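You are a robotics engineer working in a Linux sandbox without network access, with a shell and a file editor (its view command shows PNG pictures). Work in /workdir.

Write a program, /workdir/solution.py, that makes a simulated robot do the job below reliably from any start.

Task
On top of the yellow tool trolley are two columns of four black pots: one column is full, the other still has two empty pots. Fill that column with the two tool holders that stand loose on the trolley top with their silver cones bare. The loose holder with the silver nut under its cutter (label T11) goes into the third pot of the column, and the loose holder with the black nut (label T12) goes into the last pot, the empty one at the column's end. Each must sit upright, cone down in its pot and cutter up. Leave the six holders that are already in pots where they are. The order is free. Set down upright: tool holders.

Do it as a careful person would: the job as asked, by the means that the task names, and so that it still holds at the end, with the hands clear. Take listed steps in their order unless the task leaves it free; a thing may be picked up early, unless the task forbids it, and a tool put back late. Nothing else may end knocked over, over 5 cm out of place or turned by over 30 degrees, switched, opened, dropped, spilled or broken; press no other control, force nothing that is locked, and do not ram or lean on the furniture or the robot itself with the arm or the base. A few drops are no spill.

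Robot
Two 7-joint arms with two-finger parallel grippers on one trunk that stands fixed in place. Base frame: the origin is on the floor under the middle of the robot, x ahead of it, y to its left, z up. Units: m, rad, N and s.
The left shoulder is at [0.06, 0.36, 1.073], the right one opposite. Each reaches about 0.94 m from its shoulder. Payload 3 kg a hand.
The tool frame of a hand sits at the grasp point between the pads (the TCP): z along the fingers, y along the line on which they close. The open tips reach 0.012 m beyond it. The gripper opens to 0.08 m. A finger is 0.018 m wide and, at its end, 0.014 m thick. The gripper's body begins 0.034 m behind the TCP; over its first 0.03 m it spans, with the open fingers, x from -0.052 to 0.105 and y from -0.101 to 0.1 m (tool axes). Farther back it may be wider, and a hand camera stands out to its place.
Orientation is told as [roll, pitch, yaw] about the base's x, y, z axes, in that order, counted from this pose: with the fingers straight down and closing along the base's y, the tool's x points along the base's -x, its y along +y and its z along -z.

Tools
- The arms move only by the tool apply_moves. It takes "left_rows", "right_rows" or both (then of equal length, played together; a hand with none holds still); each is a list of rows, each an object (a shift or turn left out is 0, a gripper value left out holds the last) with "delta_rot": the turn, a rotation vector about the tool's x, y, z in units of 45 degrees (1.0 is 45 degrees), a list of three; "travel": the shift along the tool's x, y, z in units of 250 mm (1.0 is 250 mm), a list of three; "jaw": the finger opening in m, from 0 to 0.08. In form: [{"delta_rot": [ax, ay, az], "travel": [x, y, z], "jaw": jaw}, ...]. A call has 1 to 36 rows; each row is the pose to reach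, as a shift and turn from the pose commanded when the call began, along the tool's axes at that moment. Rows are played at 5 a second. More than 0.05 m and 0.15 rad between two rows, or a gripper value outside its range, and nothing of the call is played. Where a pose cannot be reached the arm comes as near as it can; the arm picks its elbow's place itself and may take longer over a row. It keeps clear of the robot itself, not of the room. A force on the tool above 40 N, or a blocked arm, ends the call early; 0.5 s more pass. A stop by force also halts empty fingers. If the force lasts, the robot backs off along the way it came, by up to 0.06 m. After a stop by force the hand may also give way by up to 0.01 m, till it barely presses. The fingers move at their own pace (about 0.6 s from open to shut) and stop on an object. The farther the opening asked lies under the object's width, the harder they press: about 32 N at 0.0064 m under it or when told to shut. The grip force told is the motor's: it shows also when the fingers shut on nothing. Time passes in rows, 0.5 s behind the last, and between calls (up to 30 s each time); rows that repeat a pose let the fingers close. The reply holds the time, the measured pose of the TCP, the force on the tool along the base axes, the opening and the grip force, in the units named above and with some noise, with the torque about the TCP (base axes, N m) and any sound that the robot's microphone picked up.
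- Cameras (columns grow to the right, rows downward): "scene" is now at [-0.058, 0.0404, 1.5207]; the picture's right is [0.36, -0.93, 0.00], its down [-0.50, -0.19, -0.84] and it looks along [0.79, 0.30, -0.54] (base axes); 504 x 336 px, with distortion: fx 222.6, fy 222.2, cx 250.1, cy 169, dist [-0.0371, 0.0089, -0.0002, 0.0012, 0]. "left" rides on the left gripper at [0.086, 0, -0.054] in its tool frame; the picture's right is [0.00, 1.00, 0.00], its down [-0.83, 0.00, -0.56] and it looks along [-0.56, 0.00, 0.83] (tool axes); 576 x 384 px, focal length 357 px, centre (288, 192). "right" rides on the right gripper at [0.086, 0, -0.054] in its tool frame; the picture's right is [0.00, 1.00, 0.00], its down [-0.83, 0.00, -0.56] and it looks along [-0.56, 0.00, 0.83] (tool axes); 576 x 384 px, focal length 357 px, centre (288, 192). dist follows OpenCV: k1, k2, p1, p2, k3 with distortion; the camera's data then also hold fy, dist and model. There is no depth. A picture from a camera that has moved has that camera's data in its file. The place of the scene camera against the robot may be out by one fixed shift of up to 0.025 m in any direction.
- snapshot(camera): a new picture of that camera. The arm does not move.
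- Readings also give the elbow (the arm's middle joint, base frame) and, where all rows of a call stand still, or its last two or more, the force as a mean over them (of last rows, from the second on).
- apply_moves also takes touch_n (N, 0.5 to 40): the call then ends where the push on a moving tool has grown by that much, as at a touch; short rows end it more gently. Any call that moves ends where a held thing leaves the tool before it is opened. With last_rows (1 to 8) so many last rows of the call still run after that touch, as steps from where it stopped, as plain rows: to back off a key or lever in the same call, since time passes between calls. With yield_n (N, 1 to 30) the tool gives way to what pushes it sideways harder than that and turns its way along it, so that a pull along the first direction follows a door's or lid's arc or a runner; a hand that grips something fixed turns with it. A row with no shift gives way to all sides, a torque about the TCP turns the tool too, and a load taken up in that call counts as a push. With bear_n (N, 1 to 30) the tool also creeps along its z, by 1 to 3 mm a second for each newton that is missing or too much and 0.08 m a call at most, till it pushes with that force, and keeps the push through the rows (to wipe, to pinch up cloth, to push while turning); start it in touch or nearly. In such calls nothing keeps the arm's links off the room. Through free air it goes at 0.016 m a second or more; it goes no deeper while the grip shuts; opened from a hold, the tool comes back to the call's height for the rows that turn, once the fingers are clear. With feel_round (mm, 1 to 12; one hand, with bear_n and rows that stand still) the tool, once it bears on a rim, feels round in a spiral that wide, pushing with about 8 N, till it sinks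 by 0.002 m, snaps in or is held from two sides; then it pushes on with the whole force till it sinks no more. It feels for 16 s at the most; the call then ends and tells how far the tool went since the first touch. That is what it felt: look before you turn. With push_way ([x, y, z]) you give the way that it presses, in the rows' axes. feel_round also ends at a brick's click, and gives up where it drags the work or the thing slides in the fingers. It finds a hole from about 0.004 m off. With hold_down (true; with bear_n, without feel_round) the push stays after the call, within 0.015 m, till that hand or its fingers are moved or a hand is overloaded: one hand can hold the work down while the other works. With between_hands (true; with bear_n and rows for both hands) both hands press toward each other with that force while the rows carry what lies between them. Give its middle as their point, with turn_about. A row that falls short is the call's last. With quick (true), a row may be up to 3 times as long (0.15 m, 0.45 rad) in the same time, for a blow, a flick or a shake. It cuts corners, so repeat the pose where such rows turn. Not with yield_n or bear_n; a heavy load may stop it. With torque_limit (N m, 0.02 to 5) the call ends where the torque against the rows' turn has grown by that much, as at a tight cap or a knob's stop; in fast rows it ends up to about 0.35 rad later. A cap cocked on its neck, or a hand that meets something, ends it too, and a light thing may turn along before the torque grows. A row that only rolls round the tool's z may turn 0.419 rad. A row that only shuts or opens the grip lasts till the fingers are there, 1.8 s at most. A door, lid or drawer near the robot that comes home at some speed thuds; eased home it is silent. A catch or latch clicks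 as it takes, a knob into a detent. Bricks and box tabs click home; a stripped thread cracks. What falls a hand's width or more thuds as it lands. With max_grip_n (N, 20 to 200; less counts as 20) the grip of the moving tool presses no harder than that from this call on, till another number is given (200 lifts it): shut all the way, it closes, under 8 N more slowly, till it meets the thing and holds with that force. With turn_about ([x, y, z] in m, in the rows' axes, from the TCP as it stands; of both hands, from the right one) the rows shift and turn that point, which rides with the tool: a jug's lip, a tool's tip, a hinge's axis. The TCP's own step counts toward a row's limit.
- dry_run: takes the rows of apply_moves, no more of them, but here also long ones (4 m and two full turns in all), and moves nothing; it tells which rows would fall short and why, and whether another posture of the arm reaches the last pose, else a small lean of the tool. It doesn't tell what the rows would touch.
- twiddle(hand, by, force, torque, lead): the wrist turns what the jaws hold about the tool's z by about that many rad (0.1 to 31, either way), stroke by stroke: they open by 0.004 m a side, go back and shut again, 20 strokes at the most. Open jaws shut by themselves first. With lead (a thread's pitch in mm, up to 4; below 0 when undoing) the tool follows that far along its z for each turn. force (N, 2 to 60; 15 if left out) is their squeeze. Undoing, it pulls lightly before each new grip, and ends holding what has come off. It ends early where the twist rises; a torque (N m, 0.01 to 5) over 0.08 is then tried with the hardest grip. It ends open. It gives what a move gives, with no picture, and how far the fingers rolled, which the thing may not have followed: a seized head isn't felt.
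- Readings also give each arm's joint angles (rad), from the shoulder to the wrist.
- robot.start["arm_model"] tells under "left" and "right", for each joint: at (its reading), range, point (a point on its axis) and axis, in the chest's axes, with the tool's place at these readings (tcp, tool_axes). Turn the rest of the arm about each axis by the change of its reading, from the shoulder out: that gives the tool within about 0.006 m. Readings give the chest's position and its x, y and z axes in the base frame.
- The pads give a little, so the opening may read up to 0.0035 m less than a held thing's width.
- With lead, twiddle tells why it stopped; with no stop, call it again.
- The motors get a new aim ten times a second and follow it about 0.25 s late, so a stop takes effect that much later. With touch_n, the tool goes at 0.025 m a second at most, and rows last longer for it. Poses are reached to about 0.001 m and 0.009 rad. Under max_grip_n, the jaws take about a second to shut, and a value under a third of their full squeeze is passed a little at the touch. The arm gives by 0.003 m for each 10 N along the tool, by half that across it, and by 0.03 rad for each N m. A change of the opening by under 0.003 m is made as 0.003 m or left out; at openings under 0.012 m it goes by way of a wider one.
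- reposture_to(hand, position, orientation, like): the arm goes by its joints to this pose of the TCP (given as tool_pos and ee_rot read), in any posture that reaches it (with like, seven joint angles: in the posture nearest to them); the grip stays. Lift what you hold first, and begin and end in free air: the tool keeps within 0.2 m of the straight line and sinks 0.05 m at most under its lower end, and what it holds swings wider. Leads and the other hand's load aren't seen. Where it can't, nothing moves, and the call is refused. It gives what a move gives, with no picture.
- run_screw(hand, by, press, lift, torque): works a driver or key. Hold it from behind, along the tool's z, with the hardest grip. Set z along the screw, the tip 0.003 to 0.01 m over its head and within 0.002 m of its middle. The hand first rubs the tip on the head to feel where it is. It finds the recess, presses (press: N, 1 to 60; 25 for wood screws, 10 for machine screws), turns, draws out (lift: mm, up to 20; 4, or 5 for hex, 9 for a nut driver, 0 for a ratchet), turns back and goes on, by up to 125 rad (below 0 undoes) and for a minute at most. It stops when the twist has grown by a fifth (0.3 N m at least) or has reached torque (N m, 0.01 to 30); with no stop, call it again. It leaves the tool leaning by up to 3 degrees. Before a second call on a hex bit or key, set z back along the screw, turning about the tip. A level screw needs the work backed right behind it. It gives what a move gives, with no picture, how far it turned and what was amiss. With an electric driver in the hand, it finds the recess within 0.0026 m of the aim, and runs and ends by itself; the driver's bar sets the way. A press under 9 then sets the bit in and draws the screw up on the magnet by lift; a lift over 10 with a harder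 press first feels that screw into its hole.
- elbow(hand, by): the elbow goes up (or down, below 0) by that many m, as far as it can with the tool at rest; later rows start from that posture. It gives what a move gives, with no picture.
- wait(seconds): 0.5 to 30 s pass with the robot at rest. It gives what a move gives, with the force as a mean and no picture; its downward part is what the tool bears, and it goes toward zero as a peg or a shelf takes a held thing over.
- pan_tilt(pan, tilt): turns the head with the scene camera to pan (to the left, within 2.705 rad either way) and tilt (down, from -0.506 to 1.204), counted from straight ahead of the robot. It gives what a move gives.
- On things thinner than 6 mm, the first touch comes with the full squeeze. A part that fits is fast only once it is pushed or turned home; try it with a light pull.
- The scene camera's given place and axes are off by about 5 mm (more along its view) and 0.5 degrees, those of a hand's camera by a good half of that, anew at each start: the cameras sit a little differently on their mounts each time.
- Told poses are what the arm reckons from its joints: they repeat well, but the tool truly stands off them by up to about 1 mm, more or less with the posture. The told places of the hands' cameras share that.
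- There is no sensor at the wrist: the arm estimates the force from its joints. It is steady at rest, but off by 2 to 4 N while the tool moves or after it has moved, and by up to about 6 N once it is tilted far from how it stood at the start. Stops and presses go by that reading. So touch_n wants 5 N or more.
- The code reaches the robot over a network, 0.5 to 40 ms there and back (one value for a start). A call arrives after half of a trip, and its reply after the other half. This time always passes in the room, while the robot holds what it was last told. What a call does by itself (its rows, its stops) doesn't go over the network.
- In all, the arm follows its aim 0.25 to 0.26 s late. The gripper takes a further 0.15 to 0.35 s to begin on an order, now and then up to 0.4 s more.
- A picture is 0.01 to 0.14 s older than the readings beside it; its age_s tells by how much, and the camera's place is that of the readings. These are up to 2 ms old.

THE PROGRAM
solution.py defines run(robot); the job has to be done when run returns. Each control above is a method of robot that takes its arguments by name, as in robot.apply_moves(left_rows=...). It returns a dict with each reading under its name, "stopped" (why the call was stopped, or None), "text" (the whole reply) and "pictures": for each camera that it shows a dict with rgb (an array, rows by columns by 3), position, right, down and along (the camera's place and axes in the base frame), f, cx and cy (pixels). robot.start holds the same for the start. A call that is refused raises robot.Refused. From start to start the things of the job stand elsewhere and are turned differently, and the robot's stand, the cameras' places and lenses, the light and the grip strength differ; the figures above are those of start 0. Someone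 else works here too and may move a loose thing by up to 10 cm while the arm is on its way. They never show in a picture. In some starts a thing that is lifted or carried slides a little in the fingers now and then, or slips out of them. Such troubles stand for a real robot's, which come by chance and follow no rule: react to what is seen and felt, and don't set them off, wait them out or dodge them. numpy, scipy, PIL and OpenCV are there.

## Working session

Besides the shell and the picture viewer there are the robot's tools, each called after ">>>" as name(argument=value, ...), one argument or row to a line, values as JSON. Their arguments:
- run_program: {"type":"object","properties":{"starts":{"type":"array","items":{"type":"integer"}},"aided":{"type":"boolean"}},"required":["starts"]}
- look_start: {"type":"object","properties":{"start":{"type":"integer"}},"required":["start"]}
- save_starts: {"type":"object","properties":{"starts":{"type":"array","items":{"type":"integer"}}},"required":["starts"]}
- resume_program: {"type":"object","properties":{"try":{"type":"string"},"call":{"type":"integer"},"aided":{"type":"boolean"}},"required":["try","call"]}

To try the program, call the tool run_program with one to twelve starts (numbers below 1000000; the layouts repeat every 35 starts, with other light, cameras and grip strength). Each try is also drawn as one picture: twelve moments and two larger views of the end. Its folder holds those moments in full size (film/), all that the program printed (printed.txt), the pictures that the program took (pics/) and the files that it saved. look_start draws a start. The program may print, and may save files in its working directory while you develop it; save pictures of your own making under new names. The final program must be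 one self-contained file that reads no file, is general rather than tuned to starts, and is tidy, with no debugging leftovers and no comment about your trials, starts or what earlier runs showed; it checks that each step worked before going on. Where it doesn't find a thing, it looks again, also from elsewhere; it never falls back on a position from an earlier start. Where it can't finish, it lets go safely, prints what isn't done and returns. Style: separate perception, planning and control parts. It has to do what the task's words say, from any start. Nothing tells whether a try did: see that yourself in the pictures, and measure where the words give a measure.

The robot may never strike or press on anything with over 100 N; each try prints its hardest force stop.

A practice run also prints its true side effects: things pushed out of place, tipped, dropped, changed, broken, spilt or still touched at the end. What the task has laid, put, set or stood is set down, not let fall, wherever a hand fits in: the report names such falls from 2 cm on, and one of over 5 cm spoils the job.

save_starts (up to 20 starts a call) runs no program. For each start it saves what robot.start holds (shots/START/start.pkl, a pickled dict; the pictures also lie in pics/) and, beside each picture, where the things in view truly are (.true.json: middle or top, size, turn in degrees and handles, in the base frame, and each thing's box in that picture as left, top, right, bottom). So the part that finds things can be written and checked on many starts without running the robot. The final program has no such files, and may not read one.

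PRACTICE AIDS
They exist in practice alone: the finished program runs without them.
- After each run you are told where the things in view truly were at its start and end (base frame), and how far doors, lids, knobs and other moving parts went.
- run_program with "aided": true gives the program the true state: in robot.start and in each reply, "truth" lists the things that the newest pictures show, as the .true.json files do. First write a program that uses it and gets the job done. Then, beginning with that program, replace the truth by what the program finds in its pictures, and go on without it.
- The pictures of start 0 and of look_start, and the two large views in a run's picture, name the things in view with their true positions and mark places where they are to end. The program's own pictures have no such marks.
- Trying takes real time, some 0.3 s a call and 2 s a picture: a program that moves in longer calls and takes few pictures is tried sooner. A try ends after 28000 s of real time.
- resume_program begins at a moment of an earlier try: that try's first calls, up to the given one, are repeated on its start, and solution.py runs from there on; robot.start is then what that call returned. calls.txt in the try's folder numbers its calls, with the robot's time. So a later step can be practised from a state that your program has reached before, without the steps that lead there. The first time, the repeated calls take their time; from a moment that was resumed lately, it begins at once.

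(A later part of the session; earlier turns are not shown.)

```bash
cd /workdir && cat src/10_perception.py
```

```text
# ======================================================================================
# Perception
# ======================================================================================

# What a pixel is expected to show, from darkest to brightest.
FINGER, UNKNOWN, BORE, BLACK, BLACK_FACE, SILVER, TOP = -2, -1, 0, 1, 2, 3, 4
CIRCLE = np.exp(2j * np.pi * np.arange(48) / 48)
CELL = 0.004
BLUR_SHIFT = 0.2            # pixels by which an edge creeps toward its dark side
MOUNT_DOUBT = np.array([0.003, 0.003, 0.004, 0.005, 0.005, 0.005])
PICTURE_DOUBT = np.array([0.0005, 0.0005, 0.0005, 0.0015, 0.0015, 0.0015])


class View:
    """A picture with its camera. mount holds the camera's error, shared by all its pictures."""

    def __init__(self, picture, mount, opening=None):
        self.picture, self.mount, self.error = picture, mount, np.zeros(6)
        self.rgb = np.asarray(picture["rgb"], np.float32)
        self.gray = cv2.GaussianBlur(self.rgb[..., :2].mean(2), (0, 0), 0.7)
        axes = np.array([picture[name] for name in ("right", "down", "along")]).T
        self.told = Pose(np.array(picture["position"]), Rotation.from_matrix(axes).as_matrix())
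        self.fingers = np.zeros(self.gray.shape, np.uint8)
        self.edges = {}
        for side in () if opening is None else (-1, 1):
            corners = np.array([[x, side * (opening / 2 + y), z] for x in (-0.016, 0.016)
                                for y, z in [(-0.006, 0.016), (0.02, 0.016), (0.04, -0.03), (-0.006, -0.03)]])
            fill(self.fingers, self._pixels((corners - CAMERA_MOUNT.p) @ CAMERA_MOUNT.R), 1)

    @property
    def pose(self):
        error = self.mount + self.error
        return Pose(self.told.p + self.told.R @ error[:3], self.told.R @ turn(error[3:]))

    def _pixels(self, local):
        depth = np.maximum(local[..., 2], 1e-3)
        x, y = local[..., 0] / depth, local[..., 1] / depth
        if "dist" in self.picture:
            k1, k2, p1, p2, k3 = self.picture["dist"]
            r = np.minimum(x * x + y * y, 4.0)
            gain = 1 + r * (k1 + r * (k2 + r * k3))
            x, y = (x * gain + 2 * p1 * x * y + p2 * (r + 2 * x * x),
                    y * gain + 2 * p2 * x * y + p1 * (r + 2 * y * y))
        f = self.picture["f"]
        return np.stack([self.picture["cx"] + f * x, self.picture["cy"] + self.picture.get("fy", f) * y], -1) - 0.5

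    def project(self, points):
        """Pixels (column, row) and depths of points."""
        pose = self.pose
        local = (points - pose.p) @ pose.R
        return self._pixels(local), local[..., 2]

    def sample(self, image, points, outside=0.0):
        return look_up(image, self.project(points)[0], outside)


def look_up(image, pixels, outside=0.0, order=1):
    return ndimage.map_coordinates(image, np.moveaxis(pixels[..., ::-1], -1, 0), order=order, cval=outside)


def fill(image, pixels, value):
    outline = cv2.convexHull(np.round(np.clip(pixels, -4000, 4000) * 16).astype(np.int32))
    cv2.fillConvexPoly(image, outline, int(value), shift=4)


def across(axis):
    """Two unit vectors, as rows, square to an axis and to each other."""
    return turn_onto(UP, axis).T[:2]


def ring(body, height, radius):
    return body.at(height) + radius * np.stack([CIRCLE.real, CIRCLE.imag], 1) @ across(body.axis)


def visible_parts(body):
    return [part for part in body.parts if not (body.seated and part[0] == "cone")]


def shades(body, part):
    """The shade of a part's side and of its ends."""
    if part == "cone" or (part == "nut" and body.kind == "T11"):
        return SILVER, SILVER
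    if part == "cutter" or (part == "nut" and body.kind != "T12"):
        return UNKNOWN, UNKNOWN
    return BLACK, BLACK_FACE


def render(view, outline, bodies):
    """Per pixel, the expected shade and the number of the body seen there (-1 for none)."""
    shade = np.full(view.gray.shape, UNKNOWN, np.int16)
    owner = np.full(view.gray.shape, -1, np.int16)
    corners = np.concatenate([np.linspace(a, b, 60) for a, b in zip(outline, np.roll(outline, 1, 0))])
    pixels, depth = view.project(corners)
    if (depth > 0.05).sum() > 2:
        fill(shade, pixels[depth > 0.05], TOP)
    eye = view.pose.p
    parts = [(number, body, part) for number, body in enumerate(bodies) for part in visible_parts(body)]
    parts.sort(key=lambda item: -np.linalg.norm(item[1].at((item[2][1] + item[2][2]) / 2) - eye))
    for number, body, (name, low, high, r_low, r_high) in parts:
        pixels, depth = view.project(np.vstack([ring(body, low, r_low), ring(body, high, r_high)]))
        if depth.min() < 0.02:
            continue
        side, end = shades(body, name)
        fill(owner, pixels, number)
        fill(shade, pixels, side)
        if (eye - body.foot) @ body.axis > high:
            fill(shade, pixels[len(CIRCLE):], end)
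            if name == "pot":
                fill(shade, view.project(ring(body, high, BORE_RADIUS))[0], BORE)
    shade[view.fingers > 0] = FINGER
    return shade, owner


def contours(body, eye):
    """Points on a body's rims and flanks: (points, tangents, outward directions)."""
    found = []
    rims = [(POT_HEIGHT, BORE_RADIUS)] if body.kind == "pot" else []
    aside = eye - body.foot - ((eye - body.foot) @ body.axis) * body.axis
    for name, low, high, r_low, r_high in visible_parts(body):
        if name == "cutter":
            continue
        rims += [(low, r_low), (high, r_high)] if name != "neck" else []
        heights = np.linspace(low, high, int((high - low) / 0.004) + 2)[1:-1]
        radii = np.interp(heights, [low, high], [r_low, r_high])
        cos = np.clip(radii / max(np.linalg.norm(aside), 1e-6), 0.0, 1.0)[:, None]
        for side in (-1, 1):
            out = cos * unit(aside) + side * np.sqrt(1 - cos ** 2) * np.cross(body.axis, unit(aside))
            slope = body.axis + out * (r_high - r_low) / (high - low)
            found.append((body.foot + np.outer(heights, body.axis) + radii[:, None] * out, slope))
    for height, radius in rims:
        points = ring(body, height, radius)
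        found.append((points, np.cross(body.axis, unit(points - body.at(height)))))
    return [np.vstack(column) for column in zip(*found)]


@dataclass
class Edges:
    """Contour points of one body (about its foot, in its own axes) and where a picture shows them."""
    points: np.ndarray
    normals: np.ndarray
    pixels: np.ndarray
    expected: int


def body_frame(body):
    return Pose(body.foot, turn_onto(UP, body.axis))


def match_edges(view, outline, bodies, reach):
    """Search, within reach of each visible contour, for the step in brightness that it should make."""
    shade, owner = render(view, outline, bodies)
    steps = np.linspace(-1.0, 1.0, 33)
    matches = {}
    for number, body in enumerate(bodies):
        points, tangents = contours(body, view.pose.p)
        pixels, depth = view.project(points)
        normals = unit(view.project(points + 1e-4 * tangents)[0] - pixels)[:, ::-1] * [1, -1]
        sides = pixels + np.multiply.outer([-2.5, -1.2, 1.2, 2.5], normals)
        far_a, a, b, far_b = look_up(shade, sides, FINGER, order=0)
        mine = (look_up(owner, sides[1:3], -1, order=0) == number).any(0)
        use = mine & (depth > 0.03) & (a == far_a) & (b == far_b) & (np.minimum(a, b) >= BORE)
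        use &= (np.abs(a - b) >= 2) & in_front(view, points, body)
        if not use.any():
            continue
        points, pixels, normals, rise = points[use], pixels[use], normals[use], np.sign(b - a)[use]
        span = np.clip(view.picture["f"] * reach / depth[use], 2.5, 30.0)[:, None] * steps
        line = pixels[:, None] + span[..., None] * normals[:, None]
        before, after = (look_up(view.gray, line + side * normals[:, None], np.nan) for side in (-0.8, 0.8))
        step = np.nan_to_num((after - before) * rise[:, None])
        best = np.argmax(step * (1.0 - 0.4 * steps ** 2), 1)
        rows, best = np.arange(len(best)), np.clip(best, 1, len(steps) - 2)
        for _ in range(3):
            best = np.clip(best + np.argmax([step[rows, best + k] for k in (-1, 0, 1)], 0) - 1, 1, len(steps) - 2)
        left, peak, right = (step[rows, best + k] for k in (-1, 0, 1))
        good = (peak >= np.maximum(left, right)) & (peak > 4.0 + 0.08 * np.nan_to_num(before + after)[rows, best] / 2)
        offset = span[rows, best] + (span[:, 1] - span[:, 0]) * 0.5 * (right - left) / np.maximum(2 * peak - left - right, 1e-6)
        offset += BLUR_SHIFT * rise
        frame = body_frame(body)
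        matches[body] = Edges(((points - frame.p) @ frame.R)[good], normals[good],
                              (pixels + offset[:, None] * normals)[good], len(points))
    return matches


def in_front(view, points, body):
    """Which of a body's contour points the body itself doesn't hide."""
    rays = unit(view.pose.p - points)
    probes = points[:, None] + np.arange(0.004, 0.09, 0.004)[:, None] * rays[:, None] - body.foot
    height = probes @ body.axis
    radial = np.linalg.norm(probes - height[..., None] * body.axis, axis=-1)
    free = np.ones(len(points), bool)
    for _, low, high, r_low, r_high in visible_parts(body):
        inside = radial < np.interp(height, [low, high], [r_low, r_high]) - 0.0007
        free &= ~(inside & (height > low + 0.0003) & (height < high - 0.0003)).any(1)
    return free


def edge_misses(view, body, edges):
    """For a body's matched edges: the points, how far off they are and the doubt, both in pixels."""
    frame = body_frame(body)
    points = frame.p + edges.points @ frame.R.T
    pixels, depth = view.project(points)
    return points, ((edges.pixels - pixels) * edges.normals).sum(1), np.hypot(0.5, 0.0004 * view.picture["f"] / depth)


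def support(views, body):
    """The share of a body's expected edges that the pictures show, and how many were expected."""
    expected = found = 0
    for view in views:
        if body in view.edges:
            _, miss, doubt = edge_misses(view, body, view.edges[body])
            expected += view.edges[body].expected
            found += (np.abs(miss) < 2 * doubt).sum()
    return found / max(expected, 1), expected


@dataclass
class Freedom:
    """Ways in which bodies may move together in a fit: rows of (shift, turn), each as long as its doubt."""
    bodies: list
    ways: np.ndarray
    pivot: np.ndarray
    spent: np.ndarray = 0.0


def adjust(views, freedoms, softness, calibrate):
    """One robust least-squares step that lays the bodies' contours on their matched edges.

    It also corrects each picture's own small error and, with calibrate, the cameras' mounts.
    """
    mounts = list({id(view.mount): view.mount for view in views}.values()) if calibrate else []
    errors = [(view.error, PICTURE_DOUBT) for view in views] + [(mount, MOUNT_DOUBT) for mount in mounts]
    starts = 6 * len(errors) + np.cumsum([0] + [len(freedom.ways) for freedom in freedoms])
    normal = np.eye(starts[-1])
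    pull = -np.concatenate([error / doubt for error, doubt in errors]
                           + [freedom.spent + np.zeros(len(freedom.ways)) for freedom in freedoms])
    for view in views:
        pose = view.pose
        for body, edges in view.edges.items():
            points, miss, doubt = edge_misses(view, body, edges)
            local = (points - pose.p) @ pose.R
            slope = np.column_stack([edges.normals, -(edges.normals * local[:, :2]).sum(1) / local[:, 2]])
            slope *= view.picture["f"] / local[:, 2:]
            rates = np.zeros((len(miss), starts[-1]))
            for k, (error, error_doubt) in enumerate(errors):
                if error is view.error or error is view.mount:
                    rates[:, 6 * k:6 * k + 6] = -np.hstack([slope, np.cross(local, slope)]) * error_doubt
            slope = slope @ pose.R.T
            for freedom, start in zip(freedoms, starts):
                if body in freedom.bodies:
                    lever = np.cross(points - freedom.pivot, slope)
                    rates[:, start:start + len(freedom.ways)] = np.hstack([slope, lever]) @ freedom.ways.T
            weight = 0.25 / doubt ** 2 / (1 + (miss / (softness * doubt)) ** 2) ** 2
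            normal += rates.T @ (rates * weight[:, None])
            pull += rates.T @ (miss * weight)
    step = np.linalg.solve(normal, pull)
    for k, (error, doubt) in enumerate(errors):
        error += step[6 * k:6 * k + 6] * doubt
    for freedom, start in zip(freedoms, starts):
        amounts = step[start:start + len(freedom.ways)]
        freedom.spent = freedom.spent + amounts
        shift, spin = np.split(amounts @ freedom.ways, 2)
        for body in freedom.bodies:
            body.foot = freedom.pivot + shift + turn(spin) @ (body.foot - freedom.pivot)
            body.axis = turn(spin) @ body.axis
        freedom.pivot = freedom.pivot + shift


def free(bodies, doubts, pivot=None):
    """A Freedom along and about the base's axes, with these six doubts; 0 locks a way."""
    return Freedom(bodies, np.diag(doubts)[np.nonzero(doubts)], bodies[0].foot if pivot is None else pivot)


@dataclass
class Trolley:
    """The trolley's top: its middle and the heading of its long side."""
    middle: np.ndarray
    heading: float

    @property
    def outline(self):
        corners = np.array([[1, 1], [1, -1], [-1, -1], [-1, 1]]) * TROLLEY_SIZE / 2
        return self.middle + corners @ level_axes(self.heading)

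    def inset(self, points):
        """How far inside the top's edge points lie."""
        return (TROLLEY_SIZE / 2 - np.abs((points - self.middle) @ level_axes(self.heading).T)).min(-1)


def floor_plan(middle, half, cell):
    """A square grid of points round a middle."""
    ticks = np.arange(-half, half + cell / 2, cell)
    return middle + np.stack(np.meshgrid(ticks, ticks, [0.0], indexing="ij"), -1)[:, :, 0]


def find_trolley(views, middle, half):
    """The pale top with its yellow edge, within half of a middle; or None."""
    cell = half / 90
    plan = floor_plan(middle, half, cell)
    yellow, pale, seen = np.zeros((3,) + plan.shape[:2], np.float32)
    for view in views:
        red, green, blue = np.moveaxis(view.rgb, -1, 0) + 1.0
        is_yellow = (blue < 0.55 * green) & (green > 0.66 * red) & (green < 1.05 * red) & (red > 90)
        is_pale = (blue > 0.55 * green) & (green > 0.85 * red) & (red > 130)
        clear = (view.fingers == 0).astype(np.float32)
        yellow += view.sample(is_yellow * clear, plan)
        pale += view.sample(is_pale * clear, plan)
        seen += view.sample(clear, plan)
    yellow, pale = (ndimage.gaussian_filter(share / np.maximum(seen, 1.0), 0.7) for share in (yellow, pale))
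    stencil = floor_plan(np.zeros(3), cell * int(0.45 / cell), cell)
    best = (0.0, None)
    for heading in np.radians(np.arange(0.0, 180.0, 1.5)):
        inset = Trolley(np.zeros(3), heading).inset(stencil)
        edge, inner = ((inset > 0) & (inset < 0.018)).astype(np.float32), (inset > 0.018).astype(np.float32)
        score = (cv2.filter2D(yellow, -1, edge / edge.sum(), borderType=cv2.BORDER_CONSTANT)
                 * cv2.filter2D(pale - yellow, -1, inner / inner.sum(), borderType=cv2.BORDER_CONSTANT))
        at = np.unravel_index(np.argmax(score), score.shape)
        if score[at] > best[0]:
            best = (score[at], Trolley(plan[at], heading))
    return best[1] if best[0] > 0.08 else None


def top_brightness(view, shade):
    return np.percentile(view.gray[shade == TOP], 75) if (shade == TOP).any() else 200.0


class Votes:
    """Per point of the space over the trolley, how far the pictures speak for something black there."""
    HEIGHTS = np.arange(0.0, 0.13, 0.008)

    def __init__(self, views, trolley, known):
        self.plan = floor_plan(trolley.middle, 0.46, CELL)
        space = self.plan + self.HEIGHTS[:, None, None, None] * UP
        self.inset = trolley.inset(self.plan)
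        self.votes, count = np.zeros((2,) + space.shape[:3], np.float32)
        for view in views:
            shade, owner = render(view, trolley.outline, known)
            dark = np.clip((0.55 - view.gray / top_brightness(view, shade)) / 0.1, -1.0, 1.0)
            on_top = ndimage.binary_erosion(shade == TOP, iterations=2)
            vote = np.where(on_top, dark, np.minimum(dark, 0.3 * dark))
            vote[(owner >= 0) | (shade == FINGER)] = 0.0
            pixels = view.project(space)[0]
            self.votes += look_up(vote, pixels, order=0)
            count += look_up(np.where(on_top, 1.0, 0.3), pixels, 0.3, order=0)
        self.votes /= np.maximum(count, 0.6 * len(views))

    def summed(self, offsets, layers=None):
        """For each cell, the mean vote at these offsets from it."""
        layers = self.votes if layers is None else layers
        cells = np.round(offsets / [CELL, CELL, self.HEIGHTS[1]]).astype(int)
        return sum(np.roll(layers[min(max(k, 0), len(layers) - 1)], (-i, -j), (0, 1)) for i, j, k in cells) / len(cells)

    def of_body(self, body, names):
        """For each cell, the vote for the named parts of a body whose foot is offset from it."""
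        rings = [ring(body, height, radius - 0.003)[::4]
                 for name, low, high, radius, _ in body.parts if name in names
                 for height in np.linspace(low + 0.004, high - 0.004, 3)]
        return self.summed(np.vstack(rings))

    def peak(self, scores, inset):
        at = np.unravel_index(np.argmax(np.where(self.inset > inset, scores, -1.0)), scores.shape)
        return scores[at], self.plan[at]


def find_pots(views, trolley):
    """The eight pots as two columns of four, or None."""
    votes = Votes(views, trolley, [])
    single = votes.of_body(Body("pot", np.zeros(3)), ["pot"])[None]
    pattern = np.array([[(row - 1.5) * POT_PITCH, side * COLUMN_PITCH] for side in (-0.5, 0.5) for row in range(4)])
    layouts = [pattern @ level_axes(heading) for heading in np.radians(np.arange(0.0, 180.0, 1.0))]
    score, middle, layout = max(((*votes.peak(votes.summed(layout, single), 0.08), layout) for layout in layouts),
                                key=lambda found: found[0])
    return [Body("pot", middle + offset) for offset in layout] if score > 0.35 else None


def openness(views, pot):
    """How plainly the pictures show a pot's dark bore within its paler rim: near 1 if empty."""
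    shares = []
    for view in views:
        inner, outer = (view.sample(np.where(view.fingers, np.nan, view.gray), ring(pot, POT_HEIGHT, radius), np.nan)
                        for radius in (BORE_RADIUS - 0.0025, BORE_RADIUS + 0.004))
        seen = np.isfinite(inner + outer)
        if seen.mean() > 0.7:
            shares.append(np.mean(outer[seen] > 1.25 * inner[seen] + 3.0))
    return max(shares, default=0.0)


def nut_brightness(views, trolley, holder, others):
    """The brightness of a holder's nut against the trolley top: high if silver."""
    ratios = []
    for view in views:
        shade, owner = render(view, trolley.outline, [replace(holder, kind="racked")] + others)
        nut = np.zeros(shade.shape, np.uint8)
        fill(nut, view.project(np.vstack([ring(holder, h, NUT_RADIUS - 0.002) for h in (NUT_LOW + 0.002, NUT_HIGH)]))[0], 1)
        ratios.append(view.gray[(nut > 0) & (owner == 0) & (shade == UNKNOWN)] / top_brightness(view, shade))
    ratios = np.concatenate(ratios)
    return float(np.median(ratios)) if len(ratios) > 20 else np.nan
```

```bash
cd /workdir && cat src/20_planning.py && cat dev/aided.py
```

```text
# ======================================================================================
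# Planning
# ======================================================================================

STAND_OFF = 0.07            # the hand's last look is from this far back along its fingers
GOOD_CLEARANCE = 0.025      # more room than this earns a route nothing
LEAST_CLEARANCE = 0.003
HEADINGS = np.radians(np.arange(-180, 180, 7.5))
POSTURES = np.array([[0.0, 0.2, 0.0, 2.0, 0.0, 0.8, 0.0],
                     [-0.8, 0.6, 1.1, 2.0, -0.6, 0.6, 0.0],
                     [0.8, 0.5, -0.6, 2.0, 0.6, 0.6, 0.0]])


def hand_balls():
    """Balls (x, y, z, radius) in the tool frame that cover the open hand and its camera."""
    balls = [(x, y, z, 0.011) for y in np.linspace(-0.091, 0.091, 11)
             for x in (-0.011, 0.011) for z in (-0.044, -0.088)]
    balls += [(0.0, y, -0.066, 0.022) for y in np.linspace(-0.08, 0.08, 7)]
    for side in (-1, 1):
        balls += [(0.0, side * 0.047, 0.002, 0.011), (0.0, side * 0.052, -0.012, 0.012),
                  (0.0, side * 0.056, -0.028, 0.013), (0.0, side * 0.066, -0.125, 0.027)]
    balls += [(-0.041, 0.0, -0.055, 0.017), (-0.041, 0.0, -0.073, 0.017),
              (0.093, 0.0, -0.067, 0.021), (0.07, 0.0, -0.078, 0.008),
              (0.05, 0.0, -0.086, 0.008), (0.0, 0.0, -0.105, 0.036), (0.0, 0.0, -0.15, 0.048)]
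    return np.array(balls)


HAND_BALLS = hand_balls()


def holder_balls(holder):
    """Balls (x, y, z, radius) that cover a holder."""
    sizes = [(0.01, 0.017), (0.03, 0.019), (0.05, 0.022), (0.073, 0.032), (0.117, 0.026)]
    return np.array([[*holder.at(height), radius] for height, radius in sizes])


class Obstacles:
    """The trolley top and the bodies on it."""

    def __init__(self, top, bodies):
        self.top, self.bodies = top, bodies

    def clearance(self, centres, radii):
        """The least gap from each set of balls, shaped (sets, balls, 3), to any obstacle."""
        gap = centres[..., 2] - self.top
        for body in self.bodies:
            offset = centres - body.foot
            height = offset @ body.axis
            radial = np.sqrt(np.maximum((offset * offset).sum(-1) - height ** 2, 0.0))
            near = radial < 0.16
            height, radial, least = height[near], radial[near], gap[near]
            for _, low, high, r_low, r_high in body.parts:
                aside = radial - max(r_low, r_high)
                beyond = np.maximum(low - height, height - high)
                outside = np.hypot(np.maximum(aside, 0.0), np.maximum(beyond, 0.0))
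                least = np.minimum(least, outside + np.minimum(np.maximum(aside, beyond), 0.0))
            gap[near] = least
        return (gap - radii).min(-1)

    def tool_clearance(self, places, turns, balls):
        centres = places[:, None] + balls[..., :3] @ turns.transpose(0, 2, 1)
        return self.clearance(centres, balls[..., 3])


class ArmModel:
    """Kinematics of one arm, for many postures at once."""
    TURN_WEIGHT = 0.3       # metres of error that count like one radian

    def __init__(self, start, hand):
        model = start["arm_model"][hand]
        chest = Pose(np.array(start["chest position"]), np.array(start["chest axes"]).T)
        self.hand = hand
        self.rest = np.array(model["at"])
        self.low, self.high = np.array(model["range"]).T + [[0.03], [-0.03]]
        self.low[3] = 0.5                                   # the elbow is straight here
        self.points = np.array(model["point"]) @ chest.R.T + chest.p
        self.axes = unit(np.array(model["axis"]) @ chest.R.T)
        self.cross = np.cross(np.eye(3), self.axes[:, None])
        self.tool = Pose(chest.p + chest.R @ model["tcp"],
                         Rotation.from_matrix(chest.R @ np.array(model["tool_axes"]).T).as_matrix())
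        self.shoulder = self.points[0]
        wrist = self.points[5]
        back = self.axes[4] * np.sign(self.axes[4] @ (self.points[3] - wrist))
        fork = self.axes[5] * (-1.0 if hand == "left" else 1.0)
        knuckle = self.tool.backed(0.207).p
        self.balls = [(4, wrist + along * back + aside * fork, radius) for along, aside, radius in
                      [(0.36, 0.0, 0.065), (0.29, 0.0, 0.06), (0.22, 0.0, 0.06), (0.17, 0.04, 0.053),
                       (0.12, 0.07, 0.04), (0.07, 0.08, 0.043), (0.0, 0.07, 0.058)]]
        self.balls += [(5, wrist, 0.056), (5, (wrist + knuckle) / 2, 0.053), (5, knuckle, 0.05),
                       (5, self.tool.backed(0.245).p, 0.052)]

    def _links(self, q):
        R, t, links = np.eye(3), np.zeros(3), []
        for angle, cross, point in zip((q - self.rest).T, self.cross, self.points):
            angle = angle[:, None, None]
            turned = R @ (np.eye(3) + np.sin(angle) * cross + (1 - np.cos(angle)) * (cross @ cross))
            R, t = turned, t + R @ point - turned @ point
            links.append((R, t))
        return links

    def _error(self, q, places, turns):
        links = self._links(q)
        R, t = links[-1]
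        tcp = R @ self.tool.p + t
        error = np.hstack([places - tcp, self.TURN_WEIGHT * turn_between(R @ self.tool.R, turns)])
        axes = np.stack([R @ axis for (R, _), axis in zip(links, self.axes)], 1)
        pivots = np.stack([R @ point + t for (R, t), point in zip(links, self.points)], 1)
        rates = np.concatenate([np.cross(axes, tcp[:, None] - pivots), self.TURN_WEIGHT * axes], 2)
        return error, rates

    def solve(self, q, places, turns, rounds, centring=0.0):
        """Postures near q that reach the poses, and by how much each falls short."""
        for count in range(rounds):
            error, rates = self._error(q, places, turns)
            error *= np.minimum(1.0, 0.1 / (np.linalg.norm(error, axis=1, keepdims=True) + 1e-9))
            pull = np.maximum(self.low + 0.4 - q, 0.0) - np.maximum(q - self.high + 0.4, 0.0)
            pull *= centring * (count < rounds - 8) * (np.arange(7) != 3)
            jacobian = rates.transpose(0, 2, 1)
            wanted = error[..., None] - jacobian @ pull[..., None]
            step = pull + (rates @ np.linalg.solve(jacobian @ rates + 1e-4 * np.eye(6), wanted))[..., 0]
            step *= np.minimum(1.0, 0.4 / (np.abs(step).max(1, keepdims=True) + 1e-9))
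            q = np.clip(q + step, self.low, self.high)
        return q, np.linalg.norm(self._error(q, places, turns)[0], axis=1)

    def clearance(self, q, obstacles):
        links = self._links(q)
        centres = np.stack([links[i][0] @ centre + links[i][1] for i, centre, _ in self.balls], 1)
        return obstacles.clearance(centres, np.array([radius for _, _, radius in self.balls]))

    def strain(self, q):
        """0 for an easy posture, rising to 1 at a joint's limit or with the elbow dropped."""
        margin = np.minimum(q - self.low, self.high - q).min(1)
        R, t = self._links(q)[2]
        elbow_rise = (R @ self.points[3] + t)[:, 2] - self.shoulder[2]
        return np.clip(np.maximum(1 - margin / 0.3, -elbow_rise / 0.1), 0.0, 1.0)

    def options(self, poses, obstacles):
        """(score, pose, posture) for every way to stand at one of the poses and back off it."""
        places, turns = stacked(poses)
        room = np.min([obstacles.tool_clearance(places - back * turns[..., 2], turns, HAND_BALLS)
                       for back in (0.0, STAND_OFF / 2, STAND_OFF)], 0)
        index = np.repeat(np.flatnonzero(room > LEAST_CLEARANCE), len(POSTURES))
        if not len(index):
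            return []
        seeds = np.resize(POSTURES, (len(index), 7))
        q, short = self.solve(seeds, places[index], turns[index], 36, centring=0.3)
        room = np.minimum(room[index], self.clearance(q, obstacles))
        score = merit(room, self.strain(q))
        return [(score[k], poses[index[k]], q[k])
                for k in np.flatnonzero((short < 0.001) & (room > LEAST_CLEARANCE))]

    def follow(self, q, routes, obstacles, loads=None):
        """Play routes of equal length from postures q, as the arm's rows would.

        loads maps the number of a leg to the balls that the hand carries on it.
        Gives the last postures, the least clearances (-1 if out of reach) and the strains.
        """
        room, strain = np.full(len(q), np.inf), np.zeros(len(q))
        for leg in range(len(routes[0]) - 1):
            p0, R0 = stacked([route[leg] for route in routes])
            p1, R1 = stacked([route[leg + 1] for route in routes])
            spin = turn_between(R0, R1)
            sweep = np.linalg.norm(p1 - p0, axis=1) + 0.15 * np.linalg.norm(spin, axis=1)
            for share in np.linspace(0.0, 1.0, int(sweep.max() / 0.025) + 2)[1:]:
                places, turns = p0 + share * (p1 - p0), turn(share * spin) @ R0
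                q, short = self.solve(q, places, turns, 3)
                gaps = [room, np.where(short < 0.002, np.inf, -1.0), self.clearance(q, obstacles),
                        obstacles.tool_clearance(places, turns, HAND_BALLS)]
                if loads and leg in loads:
                    gaps.append(obstacles.tool_clearance(places, turns, loads[leg]))
                room, strain = np.min(gaps, 0), np.maximum(strain, self.strain(q))
        return q, room, strain


def stacked(poses):
    return np.array([pose.p for pose in poses]), np.array([pose.R for pose in poses])


def merit(room, strain):
    return np.minimum(room, GOOD_CLEARANCE) - 0.006 * strain


@dataclass
class Grip:
    """How the hand takes a holder by its nut."""
    tilt: float             # between the fingers and the holder's axis
    height: float           # of the grasp point above the cone's tip
    drawback: float         # in metres of clearance; a shallow grip has more

    def pose(self, holder, heading):
        return Pose(holder.at(self.height), turn_onto(UP, holder.axis) @ tool_turn(heading, self.tilt))


def grips_for(holder):
    """A steep hand must keep its palm above the cutter; a flat one lets the cutter pass."""
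    grips = [Grip(np.radians(tilt), 0.118, drawback)
             for tilt, drawback in [(50, 0.0), (57, 0.001), (65, 0.003)]]
    if holder.kind == "T11":
        grips += [Grip(np.radians(tilt), height, drawback) for tilt, height, drawback in
                  [(43, 0.121, 0.002), (35, 0.125, 0.006), (25, 0.127, 0.008), (10, 0.128, 0.010)]]
    return grips


def seat_poses(held, seat):
    """Tool poses, one a heading, that stand a held holder (in the tool frame) upright on a seat."""
    level = turn_onto(FINGERS_DOWN @ held.axis, UP) @ FINGERS_DOWN
    turns = [turn(heading * UP) @ level for heading in HEADINGS]
    return [Pose(seat - R @ held.foot, R) for R in turns]


def raised(pose, height):
    return pose.shifted(max(height - pose.p[2], 0.0) * UP)


def withdrawal(pose, top):
    """From a pose at a holder back along the fingers, then up over everything."""
    back = pose.backed(STAND_OFF)
    return [pose, back, raised(back, top + 0.27)]


def carries(start, seated, top, shoulder):
    """Ways from a pose to a seated pose: up, across by a middle pose, down, and away."""
    routes = []
    for height, pull in [(0.225, 0.0), (0.24, 0.06), (0.335, 0.0), (0.335, 0.06)]:
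        lifted, above = raised(start, top + height), raised(seated, top + height)
        middle = lifted.towards(above, 0.5)
        middle = middle.shifted(pull * unit((shoulder - middle.p) * [1, 1, 0]))
        routes.append([start, lifted, middle, above] + withdrawal(seated, top))
    return routes


def best_carry(arm, starts, obstacles):
    """The best of the carries for starts of (merit, posture, pose, seated pose, held, drawback).

    Gives (score, clearance, number of the start, route), or None.
    """
    found = [(k, route) for k, (_, _, pose, seated, _, _) in enumerate(starts)
             for route in carries(pose, seated, obstacles.top, arm.shoulder)]
    if not found:
        return None
    index, routes = np.array([k for k, _ in found]), [route for _, route in found]
    merits, postures, _, _, helds, drawbacks = zip(*starts)
    load = np.array([holder_balls(held) for held in helds])[index]
    q0 = np.array(postures)[index]
    q1, room, strain = arm.follow(q0, routes, obstacles, {1: load, 2: load})
    length = np.array([np.linalg.norm(np.diff(stacked(route)[0], axis=0), axis=1).sum() for route in routes])
    score = (np.minimum(merit(room, strain), np.array(merits)[index]) - np.array(drawbacks)[index]
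             - 0.004 * length - 0.0007 * np.linalg.norm(q1 - q0, axis=1))
    best = int(np.argmax(np.where(room > LEAST_CLEARANCE, score, -np.inf)))
    return (score[best], room[best], index[best], routes[best]) if room[best] > LEAST_CLEARANCE else None


@dataclass
class Transfer:
    """A checked way to take a holder to a seat."""
    score: float
    room: float
    hand: str
    grip: Grip
    grasp: Pose
    hover: Pose
    posture: np.ndarray     # at the hover pose


def plan_transfer(arm, holder, seat, obstacles, count=14):
    """The best transfer of a holder with one arm, or None."""
    starts, details = [], []
    for grip in grips_for(holder):
        picks = arm.options([grip.pose(holder, heading) for heading in HEADINGS], obstacles)
        if not picks:
            continue
        held = holder.moved(picks[0][1].inverse())
        places = arm.options(seat_poses(held, seat), obstacles)
        if not places:
            continue
        postures = np.array([q for _, _, q in picks])
        ways_in = [withdrawal(pose, obstacles.top) for _, pose, _ in picks]
        hovering, room, strain = arm.follow(postures, ways_in, obstacles)
        merits = np.where(room > LEAST_CLEARANCE, np.minimum(merit(room, strain), [s for s, _, _ in picks]), -1.0)
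        travel = np.linalg.norm(postures[:, None] - np.array([q for _, _, q in places]), axis=2)
        promise = np.minimum(merits[:, None], [s for s, _, _ in places]) - 0.002 * travel
        for _ in range(count):
            i, j = np.unravel_index(np.argmax(promise), promise.shape)
            if promise[i, j] < -0.5:
                break
            starts.append((merits[i], postures[i], picks[i][1], places[j][1], held, grip.drawback))
            details.append((grip, picks[i][1], ways_in[i][-1], hovering[i]))
            promise[i] -= 0.001
            promise[:, j] -= 0.001
            promise[i, j] = -1.0
    best = best_carry(arm, starts, obstacles)
    return best and Transfer(best[0], best[1], arm.hand, *details[best[2]])


def plan_carry(arm, posture, pose, held, seat, obstacles):
    """The best route from where the arm stands to seat what it holds, or None."""
    places = {id(seated): seated for _, seated, _ in arm.options(seat_poses(held, seat), obstacles)}
    best = best_carry(arm, [(1.0, posture, pose, seated, held, 0.0) for seated in places.values()], obstacles)
    return best and best[3]


def plan_view(arm, posture, pose, target, swing, distance, obstacles):
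    """A pose from which the hand camera sees the target as steeply as the arm's reach allows.

    swing turns the view away from the line between shoulder and target.
    """
    outward = np.arctan2(*(target - arm.shoulder)[1::-1])
    poses = []
    for pitch in np.radians([22, 30, 38, 46, 54]):
        for heading in (outward + swing, outward + swing / 2):
            R = tool_turn(heading, pitch - CAMERA_SLANT)
            poses.append(Pose(target - distance * R @ CAMERA_MOUNT.R[:, 2] - R @ CAMERA_MOUNT.p, R))
    _, room, strain = arm.follow(np.tile(posture, (len(poses), 1)), [[pose, p] for p in poses], obstacles)
    fit = np.flatnonzero((room > 0.03) & (strain < 0.6))
    return poses[fit[0]] if len(fit) else None


def parking_pose(hand):
    side = 1.0 if hand == "left" else -1.0
    return Pose(np.array([0.38, side * 0.50, 1.22]), tool_turn(0.0, 0.0))


import pickle,builtins
OUT=open('say.txt','w')
def print(*a): builtins.print(*a,file=OUT,flush=True)
class Hand:
    def __init__(self, rig, name):
        self.rig, self.name = rig, name
        self.arm = ArmModel(rig.robot.start, name) if "arm_model" in rig.robot.start else None
    def read(self, key): return np.array(self.rig.readings[f"{self.name}_{key}"])
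    @property
    def pose(self): return Pose(self.read("tool_pos"), Rotation.from_euler("xyz", self.read("ee_rot")).as_matrix() @ FINGERS_DOWN)
    @property
    def posture(self): return self.read("joint angles")
    def rows(self, poses):
        here=self.pose
        return [{"travel": (here.R.T @ (p.p - here.p) / 0.25).tolist(), "delta_rot": (here.R.T @ turn_between(here.R, p.R) / (np.pi / 4)).tolist()} for p in poses]
    def move(self, *route, step=0.04, jaw=None, **options):
        poses=[]; last=self.pose
        for goal in route:
            n=int(max(np.linalg.norm(goal.p-last.p)/step, np.linalg.norm(turn_between(last.R,goal.R))/(3*step)))+1
            poses+=[last.towards(goal,(k+1)/n) for k in range(n)]; last=goal
        for k in range(0,len(poses),36):
            rows=self.rows(poses[k:k+36])
            if jaw is not None: rows[0]['jaw']=jaw
            self.rig.readings=self.rig.robot.apply_moves(**{self.name+'_rows':rows},**options)
            if self.rig.readings['stopped']: break
        self.say('move',route[-1])
        return self.rig.readings['stopped']
    def say(self,what,goal=None):
        r=self.rig.readings; p=self.pose
        print(r['time_s'],what,self.name,p.p.round(4),'' if goal is None else ((p.p-goal.p)*1e3).round(1),'' if goal is None else turn_between(goal.R,p.R).round(3),r['stopped'],'F',self.read('ft_force'),'M',self.read('moment'),'w',self.read('gripper_width'),self.read('grip_force'),'q',self.posture.tolist(), r.get('sound',''),[l for l in r['text'].split('\n') if not l.startswith(('left_','right_','time','chest','head','left joints','right joints'))])
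    def jaw(self,w):
        self.rig.readings=self.rig.robot.apply_moves(**{self.name+'_rows':[{'jaw':w}]+[{}]*2}); self.say('jaw')
class Rig:
    def __init__(self,robot):
        self.robot,self.readings=robot,robot.start; self.hands={h:Hand(self,h) for h in HANDS}; self.log=[]
    def look(self,cam,tag):
        r=self.robot.snapshot(camera=cam)
        self.log.append(dict(tag=tag,cam=cam,pic=r['pictures'][cam],truth=r['truth'],readings={k:v for k,v in self.readings.items() if k not in('pictures','arm_model')}))
        return r['truth']
def find(truth,kind):
    L={'T11':(0.158),'T12':0.167}[kind]
    c=[t for t in truth if 'centre' in t and abs(t['size'][2]-L)<0.001 and not any(np.linalg.norm(np.array(t['centre'][:2])-p)<0.01 for p in FULL)]
    return c[0] if c else None
def run(robot):
    rig=Rig(robot)
    try: job(rig)
    finally: pickle.dump(rig.log,open('log.pkl','wb'))
def job(rig):
    global FULL
    robot=rig.robot; Z=0.779
    for h in rig.hands.values(): h.move(raised(h.pose,1.2),parking_pose(h.name))
    rig.readings=robot.pan_tilt(pan=0.0,tilt=0.75)
    truth=rig.look('scene','scene')
    pots=[np.array(t['top'][:2]) for t in truth if 'top' in t]
    yaw=np.radians([t['yaw'] for t in truth if 'top' in t][0]); u=np.array([np.cos(yaw),np.sin(yaw)]); v=np.array([u[1],-u[0]])
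    pots.sort(key=lambda p:p@u)
    FULL=[pots[0]-0.11*u,pots[0]-0.22*u]+[pots[1]-0.11*k*u+0.14*v for k in range(4)]
    B=lambda k,p,dz=0:Body(k,np.array([*p[:2],Z+dz]))
    fixed=[B('pot',p) for p in pots+FULL]+[B('racked',p,.005) for p in FULL]
    loose={k:B(k,find(truth,k)['centre']) for k in ('T11','T12')}
    def view(h,target,swing,dist,tag):
        p=plan_view(h.arm,h.posture,h.pose,target,swing,dist,Obstacles(Z,fixed+list(loose.values())))
        if p is None: print('no view',tag); return None
        h.move(p); return rig.look(h.name,tag)
    for h in rig.hands.values():
        for swing in (-0.6,0.6): view(h,np.array([*pots[0],Z+.05]),swing,0.5,'survey')
        h.move(parking_pose(h.name))
    def short(c): return c and (c['centre'],c['tilt'],c['yaw'])
    for kind,pot in zip(loose,pots):
      for attempt in range(4):
        seat=np.array([*pot,Z+.005])
        ob=Obstacles(Z,fixed+[b for k,b in loose.items() if k!=kind])
        ts=list(filter(None,[plan_transfer(h.arm,loose[kind],seat,ob) for h in rig.hands.values()]))
        if not ts: builtins.print('NO PLAN',kind); return
        t=max(ts,key=lambda t:t.score)
        h=rig.hands[t.hand]; print(kind,t.hand,t.room,t.grip,t.posture.round(3))
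        def changed(tag,truth):
            c=truth and find(truth,kind)
            print(tag,short(c))
            if c and (np.linalg.norm(np.array(c['centre'][:2])-loose[kind].foot[:2])>0.004):
                builtins.print('MOVED',tag,kind,loose[kind].foot,short(c)); loose[kind]=B(kind,c['centre']); return True
        view(h,np.array([*(pots[0]+pots[1])/2,Z+.05]),0.8 if t.hand=='left' else -0.3,0.33,'pots '+kind)
        if changed('close',view(h,loose[kind].at(0.08),0.0,0.3,'close '+kind)): h.move(raised(h.pose,1.15),parking_pose(h.name)); continue
        rig.readings=robot.reposture_to(hand=h.name,position=t.hover.p.tolist(),orientation=Rotation.from_matrix(t.hover.R@FINGERS_DOWN).as_euler('xyz').tolist(),like=t.posture.tolist()); h.say('reposture',t.hover)
        h.move(t.grasp.backed(STAND_OFF))
        if changed('pre',rig.look(h.name,'pre '+kind)): h.move(t.hover,raised(t.hover,1.15),parking_pose(h.name)); continue
        h.move(t.grasp,step=0.015); h.move(t.grasp)
        if changed('at',rig.look(h.name,'at '+kind)): h.move(t.grasp.backed(STAND_OFF),t.hover,raised(t.hover,1.15),parking_pose(h.name)); continue
        h.jaw(0.0)
        print(short(find(rig.look(h.name,'gripped '+kind),kind)))
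        held=loose[kind].moved(h.pose.inverse())
        route=plan_carry(h.arm,h.posture,h.pose,held,seat,ob)
        if route is None: builtins.print('NO CARRY'); return
        print(robot.dry_run(**{h.name+'_rows':h.rows(route[1:])})['text'])
        def lost(tag):
            print(tag,short(find(rig.look(h.name,tag+' '+kind),kind)), held.moved(h.pose).at(HOLDER_LENGTH[kind]/2).round(4))
            return h.read('gripper_width')<0.04
        h.move(route[1],step=0.02)
        gone=lost('lifted')
        if not gone:
            h.move(route[2],route[3],step=0.025) or h.move(route[4].shifted(0.085*UP))
            gone=lost('above')
        if gone:
            h.jaw(0.08); h.move(raised(h.pose,1.15))
            for swing in (-0.6,0.6): tr=view(h,np.array([*pots[0],Z+.05]),swing,0.5,'lost '+kind)
            h.move(parking_pose(h.name))
            tr=rig.look('scene','lostscene'); c=find(tr,kind); builtins.print('LOST',kind,short(c))
            if not c or c['tilt']>5: print(tr); break
            loose[kind]=B(kind,c['centre']); continue
        h.move(route[4].shifted(-0.008*UP),step=0.005,touch_n=8)
        print('gap',(h.pose.p-route[4].p).round(4))
        print(short(find(rig.look(h.name,'seated '+kind),kind)))
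        h.jaw(0.08)
        h.move(h.pose.backed(STAND_OFF),step=0.02)
        c=short(find(rig.look(h.name,'after '+kind),kind)); builtins.print(kind,c,pot); print(c)
        h.move(route[6],raised(route[6],1.15))
        loose[kind]=B(kind,pot,.005)
        if kind=='T12': view(h,np.array([*(pots[0]+pots[1])/2,Z+.05]),0.0,0.4,'final')
        h.move(parking_pose(h.name))
        break
```

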